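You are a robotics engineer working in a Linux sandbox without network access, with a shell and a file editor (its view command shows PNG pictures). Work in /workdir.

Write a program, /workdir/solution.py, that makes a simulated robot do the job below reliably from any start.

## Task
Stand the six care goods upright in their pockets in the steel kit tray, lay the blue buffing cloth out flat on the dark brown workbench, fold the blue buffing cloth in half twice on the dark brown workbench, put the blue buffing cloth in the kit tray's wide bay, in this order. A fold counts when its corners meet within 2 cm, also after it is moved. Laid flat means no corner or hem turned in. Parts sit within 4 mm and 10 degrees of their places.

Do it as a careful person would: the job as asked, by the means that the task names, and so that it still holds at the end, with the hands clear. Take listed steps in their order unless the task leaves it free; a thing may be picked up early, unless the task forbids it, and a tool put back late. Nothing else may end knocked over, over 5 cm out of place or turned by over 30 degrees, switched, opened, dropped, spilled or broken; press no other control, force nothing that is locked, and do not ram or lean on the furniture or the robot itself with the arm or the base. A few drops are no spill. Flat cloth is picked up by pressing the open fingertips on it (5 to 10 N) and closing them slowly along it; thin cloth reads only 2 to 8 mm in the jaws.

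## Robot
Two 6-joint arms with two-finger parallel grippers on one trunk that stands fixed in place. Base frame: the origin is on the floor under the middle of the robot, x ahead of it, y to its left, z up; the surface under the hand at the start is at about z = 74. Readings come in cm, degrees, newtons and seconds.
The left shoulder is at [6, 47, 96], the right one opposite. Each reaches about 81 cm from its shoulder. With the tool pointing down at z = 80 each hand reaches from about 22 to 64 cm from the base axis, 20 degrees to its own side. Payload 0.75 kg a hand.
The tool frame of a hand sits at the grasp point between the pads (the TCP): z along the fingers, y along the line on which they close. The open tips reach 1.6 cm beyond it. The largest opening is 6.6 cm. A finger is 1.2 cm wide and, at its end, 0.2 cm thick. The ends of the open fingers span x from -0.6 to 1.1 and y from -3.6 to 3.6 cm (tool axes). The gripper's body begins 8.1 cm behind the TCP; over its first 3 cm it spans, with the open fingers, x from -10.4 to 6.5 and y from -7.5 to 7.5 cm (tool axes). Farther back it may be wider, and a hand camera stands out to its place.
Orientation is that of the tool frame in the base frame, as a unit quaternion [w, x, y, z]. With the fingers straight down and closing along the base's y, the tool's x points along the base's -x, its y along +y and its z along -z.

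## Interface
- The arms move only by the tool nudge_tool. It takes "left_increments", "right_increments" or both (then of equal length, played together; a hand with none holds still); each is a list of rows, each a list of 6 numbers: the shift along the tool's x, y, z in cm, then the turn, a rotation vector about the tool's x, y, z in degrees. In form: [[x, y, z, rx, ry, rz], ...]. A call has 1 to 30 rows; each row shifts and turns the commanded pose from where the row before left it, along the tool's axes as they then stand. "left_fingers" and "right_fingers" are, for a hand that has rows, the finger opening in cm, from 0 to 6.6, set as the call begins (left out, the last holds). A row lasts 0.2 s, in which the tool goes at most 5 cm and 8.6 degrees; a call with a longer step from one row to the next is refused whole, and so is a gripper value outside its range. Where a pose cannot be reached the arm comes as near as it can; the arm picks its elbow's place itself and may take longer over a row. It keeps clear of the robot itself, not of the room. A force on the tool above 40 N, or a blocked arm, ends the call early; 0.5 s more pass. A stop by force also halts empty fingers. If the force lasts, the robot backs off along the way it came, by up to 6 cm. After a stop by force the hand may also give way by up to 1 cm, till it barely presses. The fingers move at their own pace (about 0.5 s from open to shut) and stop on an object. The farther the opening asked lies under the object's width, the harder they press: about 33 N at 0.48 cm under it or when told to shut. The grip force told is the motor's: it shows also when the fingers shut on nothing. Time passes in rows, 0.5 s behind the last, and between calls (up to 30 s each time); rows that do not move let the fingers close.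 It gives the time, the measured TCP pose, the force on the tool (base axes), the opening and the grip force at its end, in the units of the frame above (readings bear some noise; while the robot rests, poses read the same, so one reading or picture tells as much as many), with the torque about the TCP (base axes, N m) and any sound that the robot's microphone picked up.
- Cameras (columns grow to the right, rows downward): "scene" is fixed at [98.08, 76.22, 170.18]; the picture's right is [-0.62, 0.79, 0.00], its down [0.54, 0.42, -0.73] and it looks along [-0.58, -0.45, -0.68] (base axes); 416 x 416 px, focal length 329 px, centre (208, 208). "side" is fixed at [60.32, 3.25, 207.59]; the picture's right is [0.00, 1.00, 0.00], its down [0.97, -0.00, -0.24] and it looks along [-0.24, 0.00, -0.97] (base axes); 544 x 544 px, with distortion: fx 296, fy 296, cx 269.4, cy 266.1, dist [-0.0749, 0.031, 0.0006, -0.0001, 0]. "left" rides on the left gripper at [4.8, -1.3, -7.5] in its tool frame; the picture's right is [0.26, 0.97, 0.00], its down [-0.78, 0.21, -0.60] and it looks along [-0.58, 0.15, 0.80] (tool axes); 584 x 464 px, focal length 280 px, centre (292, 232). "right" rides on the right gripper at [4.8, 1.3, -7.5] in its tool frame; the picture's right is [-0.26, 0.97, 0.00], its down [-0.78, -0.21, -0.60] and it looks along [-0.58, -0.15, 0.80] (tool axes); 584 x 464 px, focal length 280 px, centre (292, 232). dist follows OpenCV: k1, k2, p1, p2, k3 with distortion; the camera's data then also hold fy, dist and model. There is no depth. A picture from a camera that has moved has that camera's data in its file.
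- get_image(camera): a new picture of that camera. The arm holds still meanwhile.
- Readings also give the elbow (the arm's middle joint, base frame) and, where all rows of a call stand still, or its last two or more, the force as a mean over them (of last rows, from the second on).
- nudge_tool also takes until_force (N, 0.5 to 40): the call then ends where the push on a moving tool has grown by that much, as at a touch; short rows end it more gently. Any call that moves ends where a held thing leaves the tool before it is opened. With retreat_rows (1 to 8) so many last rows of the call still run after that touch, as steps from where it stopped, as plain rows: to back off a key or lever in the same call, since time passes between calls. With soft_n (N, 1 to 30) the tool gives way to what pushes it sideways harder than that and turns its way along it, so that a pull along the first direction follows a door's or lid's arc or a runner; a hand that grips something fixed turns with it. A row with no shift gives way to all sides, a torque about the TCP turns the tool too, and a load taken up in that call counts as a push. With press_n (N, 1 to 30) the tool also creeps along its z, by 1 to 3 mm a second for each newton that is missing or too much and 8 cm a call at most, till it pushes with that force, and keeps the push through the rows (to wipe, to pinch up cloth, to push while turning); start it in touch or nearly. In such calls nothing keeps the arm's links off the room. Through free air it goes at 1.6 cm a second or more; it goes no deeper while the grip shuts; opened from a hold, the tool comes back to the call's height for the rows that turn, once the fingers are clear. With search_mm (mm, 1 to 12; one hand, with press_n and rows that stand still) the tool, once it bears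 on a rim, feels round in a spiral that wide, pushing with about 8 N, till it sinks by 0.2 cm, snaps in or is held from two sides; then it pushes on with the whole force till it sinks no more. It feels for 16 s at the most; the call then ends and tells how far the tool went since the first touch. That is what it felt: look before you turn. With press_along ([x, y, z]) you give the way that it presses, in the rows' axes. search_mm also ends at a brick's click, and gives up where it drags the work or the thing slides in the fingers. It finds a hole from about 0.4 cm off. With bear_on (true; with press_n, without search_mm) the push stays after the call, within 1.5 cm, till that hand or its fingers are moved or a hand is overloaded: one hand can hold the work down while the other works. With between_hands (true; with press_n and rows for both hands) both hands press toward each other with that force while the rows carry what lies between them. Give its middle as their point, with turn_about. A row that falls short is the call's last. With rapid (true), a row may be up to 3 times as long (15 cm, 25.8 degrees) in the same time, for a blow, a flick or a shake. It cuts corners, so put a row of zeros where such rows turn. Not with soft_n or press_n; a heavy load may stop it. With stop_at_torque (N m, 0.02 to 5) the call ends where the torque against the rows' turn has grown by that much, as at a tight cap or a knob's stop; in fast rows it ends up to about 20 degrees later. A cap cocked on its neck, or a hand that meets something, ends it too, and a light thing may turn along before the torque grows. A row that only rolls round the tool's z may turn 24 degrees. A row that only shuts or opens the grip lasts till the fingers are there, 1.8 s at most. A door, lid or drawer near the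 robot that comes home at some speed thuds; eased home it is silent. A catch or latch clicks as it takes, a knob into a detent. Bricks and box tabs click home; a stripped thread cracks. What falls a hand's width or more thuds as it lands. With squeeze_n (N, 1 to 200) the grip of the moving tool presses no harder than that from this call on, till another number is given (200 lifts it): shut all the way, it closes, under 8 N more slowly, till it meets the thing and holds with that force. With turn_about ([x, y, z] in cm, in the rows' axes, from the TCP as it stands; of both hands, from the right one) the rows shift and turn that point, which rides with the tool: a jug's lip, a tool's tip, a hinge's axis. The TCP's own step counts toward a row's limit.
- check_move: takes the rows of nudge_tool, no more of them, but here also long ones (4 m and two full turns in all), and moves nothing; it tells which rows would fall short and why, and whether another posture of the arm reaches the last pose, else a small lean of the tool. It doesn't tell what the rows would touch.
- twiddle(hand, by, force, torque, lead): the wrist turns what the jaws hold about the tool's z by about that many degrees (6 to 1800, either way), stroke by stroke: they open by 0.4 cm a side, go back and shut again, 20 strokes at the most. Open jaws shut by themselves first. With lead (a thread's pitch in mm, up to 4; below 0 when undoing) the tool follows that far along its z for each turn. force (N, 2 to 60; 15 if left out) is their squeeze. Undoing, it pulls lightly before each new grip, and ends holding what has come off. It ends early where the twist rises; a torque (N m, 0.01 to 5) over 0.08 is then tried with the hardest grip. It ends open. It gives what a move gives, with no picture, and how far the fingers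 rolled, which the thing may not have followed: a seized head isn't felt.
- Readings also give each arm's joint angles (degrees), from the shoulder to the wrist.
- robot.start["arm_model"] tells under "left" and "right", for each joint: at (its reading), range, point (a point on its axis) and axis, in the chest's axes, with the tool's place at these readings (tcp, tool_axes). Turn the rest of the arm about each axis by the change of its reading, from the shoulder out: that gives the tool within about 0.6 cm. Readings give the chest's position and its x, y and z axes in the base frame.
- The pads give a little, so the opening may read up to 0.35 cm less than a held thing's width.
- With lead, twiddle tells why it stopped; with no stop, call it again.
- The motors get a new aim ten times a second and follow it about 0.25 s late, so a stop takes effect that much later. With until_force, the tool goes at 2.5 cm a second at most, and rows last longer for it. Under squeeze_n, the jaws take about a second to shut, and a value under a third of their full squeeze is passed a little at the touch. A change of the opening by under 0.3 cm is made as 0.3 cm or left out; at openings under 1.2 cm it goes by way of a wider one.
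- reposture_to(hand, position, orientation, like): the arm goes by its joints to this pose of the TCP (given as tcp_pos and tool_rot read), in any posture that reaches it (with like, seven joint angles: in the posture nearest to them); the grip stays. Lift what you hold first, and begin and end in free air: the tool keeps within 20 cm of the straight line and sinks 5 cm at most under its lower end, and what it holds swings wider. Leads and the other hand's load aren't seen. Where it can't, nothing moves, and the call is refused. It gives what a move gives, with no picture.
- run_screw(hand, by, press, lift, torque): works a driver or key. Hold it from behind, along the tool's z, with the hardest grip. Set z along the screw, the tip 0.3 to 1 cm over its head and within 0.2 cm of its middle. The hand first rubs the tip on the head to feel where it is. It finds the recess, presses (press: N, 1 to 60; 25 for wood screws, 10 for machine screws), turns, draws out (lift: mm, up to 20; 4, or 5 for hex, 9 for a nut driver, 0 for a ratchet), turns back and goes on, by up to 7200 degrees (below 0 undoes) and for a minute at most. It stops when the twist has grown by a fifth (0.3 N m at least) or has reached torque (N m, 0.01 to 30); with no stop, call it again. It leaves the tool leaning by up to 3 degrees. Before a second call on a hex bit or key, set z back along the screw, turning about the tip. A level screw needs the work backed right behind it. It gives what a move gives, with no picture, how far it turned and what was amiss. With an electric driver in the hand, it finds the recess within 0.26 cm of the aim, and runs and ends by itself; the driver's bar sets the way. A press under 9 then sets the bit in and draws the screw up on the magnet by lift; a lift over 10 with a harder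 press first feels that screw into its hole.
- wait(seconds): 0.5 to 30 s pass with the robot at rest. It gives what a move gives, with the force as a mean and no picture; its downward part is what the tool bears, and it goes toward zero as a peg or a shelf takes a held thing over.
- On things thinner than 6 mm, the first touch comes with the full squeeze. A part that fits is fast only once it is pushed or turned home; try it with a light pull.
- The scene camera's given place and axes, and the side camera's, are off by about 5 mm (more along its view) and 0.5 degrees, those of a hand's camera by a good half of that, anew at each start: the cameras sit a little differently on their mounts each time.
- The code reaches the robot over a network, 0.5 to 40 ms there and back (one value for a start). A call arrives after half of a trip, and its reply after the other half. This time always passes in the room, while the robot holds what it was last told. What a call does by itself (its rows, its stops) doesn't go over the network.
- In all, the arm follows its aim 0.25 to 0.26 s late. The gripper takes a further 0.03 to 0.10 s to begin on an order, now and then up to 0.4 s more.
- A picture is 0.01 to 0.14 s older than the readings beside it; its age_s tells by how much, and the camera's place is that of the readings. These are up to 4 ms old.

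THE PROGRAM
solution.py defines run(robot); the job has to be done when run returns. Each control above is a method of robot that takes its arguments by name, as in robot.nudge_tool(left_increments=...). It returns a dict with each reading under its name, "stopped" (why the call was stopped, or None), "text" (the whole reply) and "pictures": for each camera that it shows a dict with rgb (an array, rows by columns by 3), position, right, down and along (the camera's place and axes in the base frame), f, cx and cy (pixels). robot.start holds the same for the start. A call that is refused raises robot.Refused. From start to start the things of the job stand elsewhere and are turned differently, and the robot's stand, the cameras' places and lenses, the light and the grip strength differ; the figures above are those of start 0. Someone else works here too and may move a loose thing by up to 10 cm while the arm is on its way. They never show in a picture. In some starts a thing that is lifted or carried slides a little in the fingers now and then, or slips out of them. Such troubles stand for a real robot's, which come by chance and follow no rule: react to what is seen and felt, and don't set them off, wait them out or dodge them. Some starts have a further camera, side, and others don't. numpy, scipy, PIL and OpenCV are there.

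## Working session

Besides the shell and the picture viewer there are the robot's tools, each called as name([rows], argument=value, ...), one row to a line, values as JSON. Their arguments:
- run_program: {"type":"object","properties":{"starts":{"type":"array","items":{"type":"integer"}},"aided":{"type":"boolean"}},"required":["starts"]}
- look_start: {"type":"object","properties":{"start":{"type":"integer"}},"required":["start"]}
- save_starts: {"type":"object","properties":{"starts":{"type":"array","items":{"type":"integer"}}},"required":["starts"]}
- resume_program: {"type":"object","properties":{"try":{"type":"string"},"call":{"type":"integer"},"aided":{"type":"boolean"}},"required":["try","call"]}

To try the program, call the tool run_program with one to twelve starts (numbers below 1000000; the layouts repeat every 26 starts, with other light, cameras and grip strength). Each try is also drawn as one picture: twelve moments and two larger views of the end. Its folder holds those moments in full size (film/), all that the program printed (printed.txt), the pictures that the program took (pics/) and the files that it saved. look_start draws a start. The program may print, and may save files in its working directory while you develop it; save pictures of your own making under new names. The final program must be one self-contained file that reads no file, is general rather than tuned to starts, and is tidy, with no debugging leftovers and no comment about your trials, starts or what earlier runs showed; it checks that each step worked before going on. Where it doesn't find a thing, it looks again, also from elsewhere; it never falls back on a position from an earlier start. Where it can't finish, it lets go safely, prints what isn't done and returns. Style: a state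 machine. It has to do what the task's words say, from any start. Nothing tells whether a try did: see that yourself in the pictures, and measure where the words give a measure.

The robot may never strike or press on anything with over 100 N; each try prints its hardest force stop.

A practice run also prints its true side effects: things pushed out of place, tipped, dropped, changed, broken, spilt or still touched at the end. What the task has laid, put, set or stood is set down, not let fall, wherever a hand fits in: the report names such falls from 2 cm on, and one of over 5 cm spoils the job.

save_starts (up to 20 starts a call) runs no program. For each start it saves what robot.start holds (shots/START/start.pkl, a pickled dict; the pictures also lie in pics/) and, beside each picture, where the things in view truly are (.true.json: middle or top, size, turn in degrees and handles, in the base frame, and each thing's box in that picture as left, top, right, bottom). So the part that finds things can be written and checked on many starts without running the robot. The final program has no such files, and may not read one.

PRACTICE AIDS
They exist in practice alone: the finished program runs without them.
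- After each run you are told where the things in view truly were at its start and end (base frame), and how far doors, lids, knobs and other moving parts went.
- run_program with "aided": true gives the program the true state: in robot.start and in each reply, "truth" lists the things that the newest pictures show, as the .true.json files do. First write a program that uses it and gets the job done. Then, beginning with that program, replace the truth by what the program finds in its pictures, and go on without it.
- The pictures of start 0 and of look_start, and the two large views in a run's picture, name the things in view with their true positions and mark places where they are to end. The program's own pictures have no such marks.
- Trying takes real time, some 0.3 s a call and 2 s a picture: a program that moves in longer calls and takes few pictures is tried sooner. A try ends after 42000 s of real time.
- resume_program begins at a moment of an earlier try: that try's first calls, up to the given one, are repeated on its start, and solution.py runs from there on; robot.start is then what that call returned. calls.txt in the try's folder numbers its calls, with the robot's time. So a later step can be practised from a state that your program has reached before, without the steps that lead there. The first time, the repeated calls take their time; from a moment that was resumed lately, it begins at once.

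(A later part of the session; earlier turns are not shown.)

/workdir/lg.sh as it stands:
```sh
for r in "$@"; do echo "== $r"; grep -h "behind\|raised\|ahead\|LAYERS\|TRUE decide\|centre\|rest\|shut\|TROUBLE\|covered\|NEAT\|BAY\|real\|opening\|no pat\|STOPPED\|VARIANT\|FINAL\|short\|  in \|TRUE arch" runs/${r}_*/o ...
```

```bash
cd /workdir && for s in 315 317 319 320 321 324; do echo == $s; grep -h "LAYERS\|FOLD1" runs/218_start$s/out.txt | sed 's/ [0-9]*s\]/]/; s/FOLD1.*/FOLD1/; s/LAYERS //; s/  */ /g; s/ top .*//' | cut -c1-150; done
```

```text
== 315
[562] FOLD1
[865] FOLD1
[904] before est [ 0.4 -0.1] 0.4 b0.00 | true [2, 3] end [-0.1 0.2] side [1.5 0.6] z [0.5 1.2] max 1.2
[912] before est [0.5 0. ] 0.5 b0.00 | true [2, 3] end [-0.1 0.2] side [1.6 0.6] z [0.3 0.8] max 1.2
[914] before est [-0.2 -0.2] 0.3 b1.95 | true [0, 1] end [0.1 0.1] side [0.8 1.2] z [0.1 0.1] max 0.4
[922] before est [-0.2 -0.2] 0.3 b2.00 | true [0, 1] end [0.1 0. ] side [0.7 1.2] z [0.1 0.1] max 0.5
[939] before est [-0.1 -0.2] 0.2 b1.95 | true [0, 1] end [0. 0.1] side [0.7 1.2] z [0.2 0.1] max 0.5
[954] before est [-0.3 -0.1] 0.3 b2.00 | true [0, 1] end [0. 0.1] side [0.7 1.3] z [0.2 0.1] max 0.6
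[1110] FOLD1
[1150] before est [ 0.6 -0.3] 0.7 b0.00 | true [2, 3] end [-0.3 0.2] side [3.1 0.7] z [0.2 0.1] max 2.4
[1158] before est [ 0.7 -0.4] 0.8 b0.10 | true [2, 3] end [-0.5 0.1] side [3.1 0.5] z [0.2 0.1] max 2.6
[1160] before est [-0.2 -0. ] 0.2 b1.93 | true [0, 1] end [0.4 0.6] side [0.8 1.4] z [0.1 0.1] max 0.6
[1168] before est [-0.3 -0. ] 0.3 b1.90 | true [0, 1] end [0.3 0.5] side [0.8 1.4] z [0.1 0.1] max 0.6
[1184] before est [-0. -0.4] 0.4 b1.90 | true [0, 1] end [0.4 0.7] side [0.6 1.2] z [0.2 0.1] max 0.6
[1199] before est [-0. -0.2] 0.2 b1.95 | true [0, 1] end [0.3 0.6] side [0.7 1.2] z [0.2 0.1] max 0.6
== 317
[413] FOLD1
[449] before est [-0.3 0.1] 0.3 b-0.05 | true [0, 1] end [0.2 0.1] side [ 0.1 -0.2] z [0.6 0.9] max 0.5
[456] before est [-0.1 0.2] 0.2 b0.00 | true [0, 1] end [ 0.1 -0.1] side [-0.1 -0.3] z [0.5 0.7] max 0.4
[458] before est [0.2 0.1] 0.2 b0.00 | true [2, 3] end [-0. 1.5] side [-0.8 1.3] z [0.3 0.1] max 2.6
[466] before est [0.3 0.1] 0.3 b0.00 | true [2, 3] end [-0.2 1.2] side [-0.6 1.6] z [0.3 0.1] max 2.6
[505] before est [-0.1 0.2] 0.2 b-0.03 | true [0, 1] end [-0. -0.2] side [-0.2 -0.4] z [0.5 0.8] max 0.4
[511] before est [-0.1 0.2] 0.2 b-0.05 | true [0, 1] end [-0. -0.2] side [-0.3 -0.5] z [0.5 0.8] max 0.4
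[513] before est [0.2 0. ] 0.2 b0.00 | true [2, 3] end [-0.3 1.4] side [-0.7 1.2] z [0.3 0.1] max 2.6
[520] before est [0.2 0. ] 0.2 b0.00 | true [2, 3] end [-0.3 1.3] side [-0.6 1.4] z [0.3 0.1] max 2.5
[562] before est [-0.2 0.2] 0.3 b-0.05 | true [0, 1] end [-0.1 -0.1] side [-0.3 -0.5] z [0.5 0.8] max 0.4
[569] before est [-0.1 0.2] 0.2 b-0.05 | true [0, 1] end [ 0. -0.] side [-0.3 -0.5] z [0.5 0.8] max 0.4
[571] before est [0.2 0. ] 0.2 b0.00 | true [2, 3] end [-0.2 1.4] side [-0.6 1. ] z [0.3 0.1] max 2.3
[578] before est [0.2 0. ] 0.2 b0.00 | true [2, 3] end [-0.2 1.3] side [-0.7 1.1] z [0.3 0.1] max 2.3
[600] laid est [1.3 0.5] 1.4 b0.75 | true [0, 1, 2, 3] end [1.7 1.7 0.1 2.8] side [ 0. -0.3 -0.6 1.1] z [0.1 0.3 0.1 1.8] max 3.6
[613] patted est [1. 1.] 1.4 b0.75 | true [0, 1, 2, 3] end [ 1.7 1.5 -0. 1.5] side [ 0.1 -0.2 -0.6 1. ] z [0.1 0.3 0.1 2.1] max 3.0
[626] patted est [0.8 0.9] 1.2 b0.75 | true [0, 1, 2, 3] end [1.7 1.5 0. 1.5] side [ 0.1 -0.1 -0.6 0.9] z [0.1 0.3 0.1 2.1] max 2.9
[640] patted est [0.9 1. ] 1.3 b0.45 | true [0, 1, 2, 3] end [1.7 1.6 0.1 1.5] side [ 0.1 -0.1 -0.6 0.9] z [0.1 0.3 0.1 2.2] max 2.9
[1102] FOLD1
[1141] before est [ 0.3 -0.1] 0.3 b0.40 | true [2, 3] end [-0. 1.2] side [-0.1 0.5] z [0.1 2.1] max 2.5
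[1148] before est [0.4 0. ] 0.4 b0.25 | true [2, 3] end [-0.3 0.9] side [-0. 0.3] z [0.1 2. ] max 2.2
[1161] before est [0.2 0.2] 0.3 b0.35 | true [2, 3] end [-0.3 0.7] side [-0. 0.2] z [0.1 1.9] max 2.1
[1176] before est [0.3 0.2] 0.4 b0.20 | true [2, 3] end [-0.2 0.9] side [0.1 0.4] z [0.1 1.9] max 2.1
[1178] before est [-0. -0.3] 0.3 b1.95 | true [0, 1] end [ 0.2 -0.1] side [-0.8 -0.5] z [0.2 0.1] max 0.5
[1186] before est [-0. -0.4] 0.4 b1.90 | true [0, 1] end [-0.1 -0.3] side [-0.8 -0.5] z [0.1 0.1] max 0.4
[1202] before est [ 0.1 -0.2] 0.2 b1.95 | true [0, 1] end [-0.2 -0.6] side [-0.7 -0.4] z [0.1 0.1] max 0.4
[1217] before est [-0. -0.4] 0.4 b1.95 | true [0, 1] end [-0.2 -0.4] side [-0.9 -0.7] z [0.1 0.1] max 0.3
[1445] FOLD1
[1490] before est [ 1. -0.3] 1.0 b1.30 | true [2, 3] end [0. 1.9] side [0. 0.1] z [0.1 2.2] max 2.8
[1497] before est [ 0.7 -0.3] 0.8 b1.20 | true [2, 3] end [-0.2 1.8] side [-0.1 -0. ] z [0.1 2.2] max 2.8
[1511] before est [0.6 0.1] 0.6 b0.80 | true [2, 3] end [-0.3 1.2] side [ 0.2 -0.1] z [0.1 2. ] max 2.4
[1527] before est [0.7 0.1] 0.7 b0.55 | true [2, 3] end [-0.3 1.3] side [ 0.1 -0.1] z [0.1 2. ] max 2.5
== 319
[721] FOLD1
[752] before est [0.1 1.7] 1.7 b0.02 | true [2, 3] end [ 0.5 -0.2] side [-0.2 2. ] z [0.3 0.7] max 2.3
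[760] before est [0.1 1.6] 1.6 b0.10 | true [2, 3] end [ 0.4 -0.1] side [-0.2 1.9] z [0.3 0.5] max 2.2
[762] before est [ 0.4 -0.2] 0.4 b1.90 | true [0, 1] end [ 1.1 -0.1] side [0.2 0.8] z [1.8 0.1] max 2.2
[769] before est [ 0.4 -0.3] 0.5 b1.90 | true [0, 1] end [ 1. -0.] side [-0.1 0.6] z [1.4 0.1] max 1.8
[785] before est [ 0.6 -0.1] 0.6 b2.00 | true [0, 1] end [0.9 0.1] side [-0.2 0.7] z [1. 0.1] max 1.5
[802] before est [ 0.6 -0.2] 0.6 b2.00 | true [0, 1] end [0.8 0. ] side [-0.2 0.8] z [1. 0.1] max 1.6
== 320
[230] FOLD1
[262] before est [0.2 0. ] 0.2 b0.10 | true [2, 3] end [-0.3 0.3] side [1.9 0.8] z [0.1 0.1] max 1.3
[268] before est [0.4 0.1] 0.4 b0.00 | true [2, 3] end [-0.2 0.1] side [2.1 0.4] z [0.1 0.1] max 1.7
[270] before est [-0.2 0.1] 0.2 b2.12 | true [0, 1] end [0.5 0.4] side [0.5 0.9] z [0.2 0.1] max 0.4
[278] before est [-0.1 -0. ] 0.1 b2.10 | true [0, 1] end [0.6 0.4] side [0.4 0.8] z [0.2 0.1] max 0.5
[292] before est [-0.2 -0.2] 0.3 b2.05 | true [0, 1] end [0.3 0.1] side [0.4 0.7] z [0.2 0.1] max 0.4
[307] before est [-0.1 -0. ] 0.1 b2.05 | true [0, 1] end [0.3 0.1] side [0.5 0.8] z [0.2 0.1] max 0.4
[376] FOLD1
[413] before est [ 0.3 -0.1] 0.3 b0.15 | true [2, 3] end [-0.1 0.1] side [0.9 0.3] z [0.1 0.1] max 0.6
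[419] before est [0.3 0.1] 0.3 b0.05 | true [2, 3] end [-0.1 0.1] side [0.8 0.3] z [0.1 0.1] max 0.5
[421] before est [-0.3 0.2] 0.3 b2.15 | true [0, 1] end [0. 0.1] side [0.5 0.9] z [0.3 0.1] max 0.5
[427] before est [-0.3 0.2] 0.3 b2.10 | true [0, 1] end [0. 0.1] side [0.5 0.9] z [0.3 0.1] max 0.5
[439] before est [-0.1 -0. ] 0.1 b2.10 | true [0, 1] end [0.1 0.2] side [0.4 0.9] z [0.3 0.1] max 0.5
[453] before est [0. 0.1] 0.1 b2.10 | true [0, 1] end [0.2 0.3] side [0.4 0.9] z [0.3 0.1] max 0.5
[660] FOLD1
[698] before est [0.8 1.2] 1.5 b0.10 | true [2, 3] end [-0.3 0.4] side [-0.1 1.2] z [0.1 0.3] max 1.5
[706] before est [0.8 1.2] 1.5 b0.07 | true [2, 3] end [-0.3 0.4] side [-0.1 1.2] z [0.1 0.3] max 1.5
[708] before est [-0.1 0.8] 0.8 b1.95 | true [0, 1] end [0.2 0.7] side [ 0.5 -0.3] z [0.9 0.1] max 1.2
[715] before est [-0.1 0.8] 0.8 b2.00 | true [0, 1] end [0.1 0.7] side [ 0.4 -0.4] z [0.7 0.1] max 1.1
[730] before est [0. 0.7] 0.7 b2.05 | true [0, 1] end [0.3 0.7] side [ 0.2 -0.4] z [0.7 0.1] max 1.0
[747] before est [0. 0.8] 0.8 b2.05 | true [0, 1] end [0.2 0.7] side [ 0.3 -0.4] z [0.7 0.1] max 1.1
[1039] FOLD1
[1077] before est [ 1.3 -0.3] 1.3 b0.00 | true [2, 3] end [-0.2 0.8] side [0.7 0.4] z [0.1 0.1] max 1.0
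[1085] before est [ 1.2 -0.3] 1.2 b0.10 | true [2, 3] end [-0.2 0.8] side [0.9 0.5] z [0.1 0.1] max 1.1
[1087] before est [0. 0.3] 0.3 b2.10 | true [0, 1] end [0.3 0.3] side [0.6 0.9] z [0.7 0.5] max 0.4
[1094] before est [-0.1 -0. ] 0.1 b2.00 | true [0, 1] end [0.2 0.3] side [0.5 0.8] z [0.6 0.4] max 0.4
[1110] before est [-0.2 -0.1] 0.2 b2.05 | true [0, 1] end [0.2 0.3] side [0.5 0.8] z [0.6 0.4] max 0.4
[1127] before est [ 0.1 -0.1] 0.1 b2.05 | true [0, 1] end [0.2 0.2] side [0.4 0.8] z [0.6 0.4] max 0.4
[1279] FOLD1
[1325] before est [ 0.3 -0.2] 0.4 b0.10 | true [2, 3] end [-0.2 0.2] side [0.3 0. ] z [0.1 0.2] max 0.5
[1333] before est [ 0.3 -0.2] 0.4 b0.07 | true [2, 3] end [-0.2 0.2] side [0.3 0. ] z [0.1 0.2] max 0.5
[1335] before est [-0.1 0.3] 0.3 b2.20 | true [0, 1] end [ 0.3 -0. ] side [0.7 1.2] z [0.6 0.5] max 0.6
[1342] before est [-0.1 0.2] 0.2 b2.15 | true [0, 1] end [ 0.3 -0. ] side [0.6 1.1] z [0.6 0.5] max 0.6
[1357] before est [-0.1 -0. ] 0.1 b2.08 | true [0, 1] end [ 0.2 -0. ] side [0.6 1.1] z [0.5 0.4] max 0.6
[1371] before est [0. 0.1] 0.1 b2.10 | true [0, 1] end [0.3 0. ] side [0.6 1.1] z [0.5 0.4] max 0.6
== 321
[313] FOLD1
[352] before est [0.1 0.3] 0.3 b-0.10 | true [0, 1] end [0.1 0.2] side [0.9 0.3] z [0.9 1.1] max 0.6
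[360] before est [0. 0.3] 0.3 b-0.10 | true [0, 1] end [0.1 0.1] side [0.9 0.4] z [0.9 1.1] max 0.5
[362] before est [ 0.3 -0.1] 0.3 b0.00 | true [2, 3] end [0.5 0.7] side [-0.1 0.3] z [0.7 0.1] max 0.7
[370] before est [ 0.4 -0.2] 0.4 b0.00 | true [2, 3] end [0.5 0.7] side [-0.2 0.3] z [0.3 0.1] max 0.6
[394] laid est [1. 1.8] 2.1 b0.05 | true [0, 1, 2, 3] end [1. 1.1 0.2 1. ] side [0.7 0. 0.8 2.2] z [0.1 0.2 0.8 1.6] max 2.6
[406] patted est [0.8 1.7] 1.9 b0.00 | true [0, 1, 2, 3] end [1. 1.2 0.1 0.9] side [0.7 0. 0.7 1.9] z [0.1 0.2 0.6 1.6] max 2.4
[474] laid est [0.9 0.1] 0.9 b0.15 | true [0, 1, 2, 3] end [ 1.4 1.6 -0. 1. ] side [0.8 0.1 0.6 0.7] z [0.5 0.5 0.6 1.9] max 1.7
[486] patted est [0.9 0.2] 0.9 b0.05 | true [0, 1, 2, 3] end [1.5 1.8 0.2 0.9] side [ 0.7 -0. 0.3 0.7] z [0.5 0.6 0.6 2. ] max 1.8
== 324
[196] FOLD1
[237] before est [0.4 0.2] 0.4 b-0.05 | true [0, 1] end [-0.6 -0. ] side [2.1 0.1] z [0.1 0.1] max 2.1
[243] before est [0.3 0.2] 0.4 b-0.05 | true [0, 1] end [-0.6 -0. ] side [ 2. -0.] z [0.1 0.1] max 2.1
[245] before est [0.3 0.3] 0.5 b0.00 | true [2, 3] end [0.7 1.2] side [0.2 0.6] z [0.3 0.1] max 0.7
[251] before est [0.3 0.2] 0.4 b0.00 | true [2, 3] end [0.6 1.1] side [-0.1 0.3] z [0.3 0.1] max 0.7
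[275] laid est [1.7 1.7] 2.4 b0.05 | true [0, 1, 2, 3] end [ 0.2 0.8 -0.2 0.9] side [ 2.1 -0.1 0.9 1.7] z [0.1 0.1 0.2 0.8] max 2.3
[288] patted est [1.6 1.1] 1.9 b0.00 | true [0, 1, 2, 3] end [ 0. 0.7 -0.4 1.1] side [ 2. -0.2 0.8 1. ] z [0.1 0.1 0.2 0.9] max 2.3
[355] laid est [ 1.6 -0.4] 1.6 b0.13 | true [0, 1, 2, 3] end [ 0.5 0.8 -0.1 1.4] side [ 2.1 0.3 1. -0.1] z [0.5 0.5 0.8 1.3] max 2.5
[369] patted est [ 1.8 -0. ] 1.8 b0.00 | true [0, 1, 2, 3] end [0.6 1.1 0.2 1.6] side [ 1.5 -0.1 0.4 -0.2] z [0.5 0.5 0.7 1.6] max 2.3
[698] FOLD1
[732] before est [0.3 0.8] 0.9 b1.03 | true [2, 3] end [-0.3 1.6] side [0.2 4.1] z [0.3 0.3] max 4.4
[738] before est [0.2 0.7] 0.8 b0.88 | true [2, 3] end [-0.3 1.7] side [0.2 4.1] z [0.3 0.3] max 4.4
[752] before est [0. 0.7] 0.7 b0.88 | true [2, 3] end [-0.3 2.1] side [0. 4.] z [0.2 0.3] max 4.6
[766] before est [-0.2 0.8] 0.9 b1.00 | true [2, 3] end [-0.1 2. ] side [0. 4.] z [0.1 0.3] max 4.5
[1019] FOLD1
```

```bash
cd /workdir && cat zv.py; cat mkcs.py; cat cs.py
```

```text
# zv.py TAG RUN.. : close crops of tagged hand views round LOG 'at'
import sys,pickle,glob,cv2,numpy as np,os
tag=sys.argv[1]; ims=[]; S=int(os.environ.get('S',260)); W=float(os.environ.get('W',8))
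for r in sys.argv[2:]:
  for d in sorted(glob.glob('runs/%s*'%r)):
    L=pickle.load(open(d+'/log.pkl','rb'))['log']; pics=sorted(glob.glob(d+'/pics/*.png'))
    for s in('left','right'):
        for e,p in zip([e for e in L if e['side']==s][::-1],[p for p in pics if p.endswith('_%s.png'%s)][::-1]):
            if e.get('tag','').startswith(tag) and 'at' in e:
                l=e['pose'][1].T@(e['at']-e['pose'][0]); u=280*l[:2]/l[2]+(292,232); h=280*W/l[2]; k=S/2/h
                im=cv2.warpAffine(cv2.imread(p),np.array([[k,0,S/2-k*u[0]],[0,k,S/2-k*u[1]]]),(S,S),flags=cv2.INTER_CUBIC); im=(255*(im/255.)**0.8).astype(np.uint8)
                cv2.putText(im,'%s@%d %s'%(d.split('/')[1].replace('start',''),e['n'],e.get('note','')),(2,14),0,0.45,(0,255,255),1); ims.append((d,e['n'],im))
ims=[i[2] for i in sorted(ims,key=lambda i:i[:2])][int(os.environ.get('A',0)):][:int(os.environ.get('M',60))]; n=int(os.environ.get('N',7)); rows=[]
while ims: part=ims[:n]; ims=ims[n:]; rows.append(np.hstack(part+[part[0]*0]*(n-len(part))))
cv2.imwrite('v/b.jpg',np.vstack(rows),[cv2.IMWRITE_JPEG_QUALITY,88])
"""dataset of open-corner close-ups"""
exec(open('ds.py').read())
from gv import allev
class W2:
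    def surface(s): return np.ones(BENCH_CHART.shape)
def entry(v,height,steel,corner,ways,white,name,true=''):
    s=Sheet(W2(),[v],height,steel); l=s.layers(corner,ways,white); i,j=np.nonzero(s.mask); sl=np.s_[max(i.min()-30,0):i.max()+30,max(j.min()-30,0):j.max()+30]
    g=np.arange(-2,7.5,1/16); p=l.top+height*UP+g[None,:,None]*ways[0]+g[:,None,None]*ways[1]
    return dict(run=name,n=0,true=true,sl=sl,im=0,outline=s.outline,area=1,corner=l.outer,ways=ways,white=white,zoom=sample(v.rgb,v.project(p)),top=l.top,eye=ways@(v.pose.p-l.top)/(v.pose.p[2]-BENCH),**{k:getattr(s,k)[sl] for k in('likeness','pale','mask','sharpness')})
out=[]
if sys.argv[1]=='204':
  for e in allev():
    if e['state'] in('check_bay','fold_again') and 'four corners' in e['msg']:
        bay=e['state']=='check_bay'
        for f in e['pics'][-1-bay:]:
            j=json.load(open(f[:-3]+'json')); j['rgb']=cv2.imread(f)[:,:,::-1]; v=View(j); h=1.0 if bay else 0.6
            for g in sorted(glob.glob(os.path.dirname(f)+'/*'+f[-9:]))[8:40]:
                j=json.load(open(g[:-3]+'json')); j['rgb']=cv2.imread(g)[:,:,::-1]; t=View(j).measure_bench()
                if t is not None: v.bench_tint=t; break
            s=Sheet(W2(),[v],h,bay); fr=s.rectangle()[0]; a=np.degrees(np.angle((s.weave*(s.depth>1)).sum()))/4; R=about_z(a); o=(s.outline)@R; best=[]
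            for far,left in itertools.product((1,-1),repeat=2):
                c=s.outline[(o[:,:2]@(far,left)).argmax()]; ways=-(R[:,:2]*(far,left)).T; ways=ways if bay else ways[::-1]
                if not bay and left<0: continue
                k=c+3*ways.sum(0); best.append((norm(flat(k-v.pose.p)),c,ways))
            for d,c,ways in sorted(best,key=lambda b:b[0])[:1]:
                sc=[]
                for white in itertools.product((False,True),repeat=2):
                    l=s.layers(c,ways,np.array(white)); x,legs=s.cross; legs=np.array([unit(g) for g in legs]); pm=np.median(s.pale[s.mask>0])
                    w=[on_chart(s.pale,x+CELL*legs[i]+np.arange(-3.5,3,0.3)[:,None]*legs[1-i]).mean()-pm for i in(0,1)]; sc.append(w)
                white=np.median(sc,0)>0.25
                out.append(entry(v,h,bay,c,ways,white,'%s %d'%(e['run'][-1],e['t'])))
else:
  for d in sys.argv[2:]:
    for v in hand_views(d,lambda e:e.get('tag') in('after','before') and 'height' in e)[1]:
        e=v.e; t=[t for t in e['truth'] or [] if 'blue' in t['name']]; txt=''
        if t and e['tag']=='after': txt='T%.1f'%spatial.distance.pdist(np.array(t[0]['own_corners'])).max()
        elif t: c=np.array(t[0]['own_corners']); c=c[np.argsort(np.linalg.norm(c-e['at'],axis=1))[:2]]; txt='t%.1f'%norm(c[0]-c[1])
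        out.append(entry(v,e['height'],e['height']>0.8,e['at'],e['ways'],e['white'],'%s/%d'%(d.replace('_start','.'),v.n),txt))
pickle.dump(out,open('ds/%s.cs'%sys.argv[1],'wb')); print(len(out))
exec(open('ds.py').read())
it=[]; NOTE=[]
def P(*a): NOTE.append(str(a[0]))
for f in sys.argv[1:]:
  for e in pickle.load(open('ds/%s.cs'%f,'rb')):
    s=sheet_of(e); l=s.layers(e['corner'],e['ways'],e['white']); im=np.ascontiguousarray((255*(e['zoom'][:,:,::-1]/255.)**0.8).astype(np.uint8))
    for p,c in((l.top,(0,0,255)),(l.outer,(0,255,0))): cv2.circle(im,tuple(np.round((e['ways']@(p-e['top'])+2)*16).astype(int).tolist()),2,c,1)
    for y,t in((130,'%d%d %.1f %s'%(*e['white'],l.apart(),e['true'])),(146,NOTE[-1][6:])): cv2.putText(im,t,(2,y),0,0.42,(0,0,0),3); cv2.putText(im,t,(2,y),0,0.42,(0,255,255),1)
    it.append((im,e['run']))
a=int(os.environ.get('A',0)); montage(it[a:a+96],12,152); print(len(it))
```

```bash
cd /workdir && time python3 mkcs.py r218 218_start315 218_start317 218_start319 218_start320 218_start321 218_start324 && python3 cs.py r218; grep -n "def montage" -A8 ds.py
```

```text
96
96
real	0m15.063s
user	0m14.687s
sys	0m0.647s
```

```bash
cd /workdir && grep -n "def montage" -A8 *.py | head -14; ls -t v | head -3
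```

```text
gv.py:17:def montage(items,cols=5,w=320,out='/workdir/v/a.jpg'):
gv.py-18-    ims=[]
gv.py-19-    for f,label in items:
gv.py-20-        im=cv2.imread(f) if isinstance(f,str) else f; im=cv2.resize(im,(w,int(w*im.shape[0]/im.shape[1])),interpolation=cv2.INTER_AREA if w<im.shape[1] else cv2.INTER_CUBIC)
gv.py-21-        cv2.putText(im,label,(3,13),0,0.45,(0,0,0),3); cv2.putText(im,label,(3,13),0,0.45,(0,255,255),1); ims.append(im)
gv.py-22-    while len(ims)%cols: ims.append(np.zeros_like(ims[0]))
gv.py-23-    cv2.imwrite(out,np.vstack([np.hstack(ims[i:i+cols]) for i in range(0,len(ims),cols)]),[1,88])
a.jpg
b.jpg
c.jpg
```

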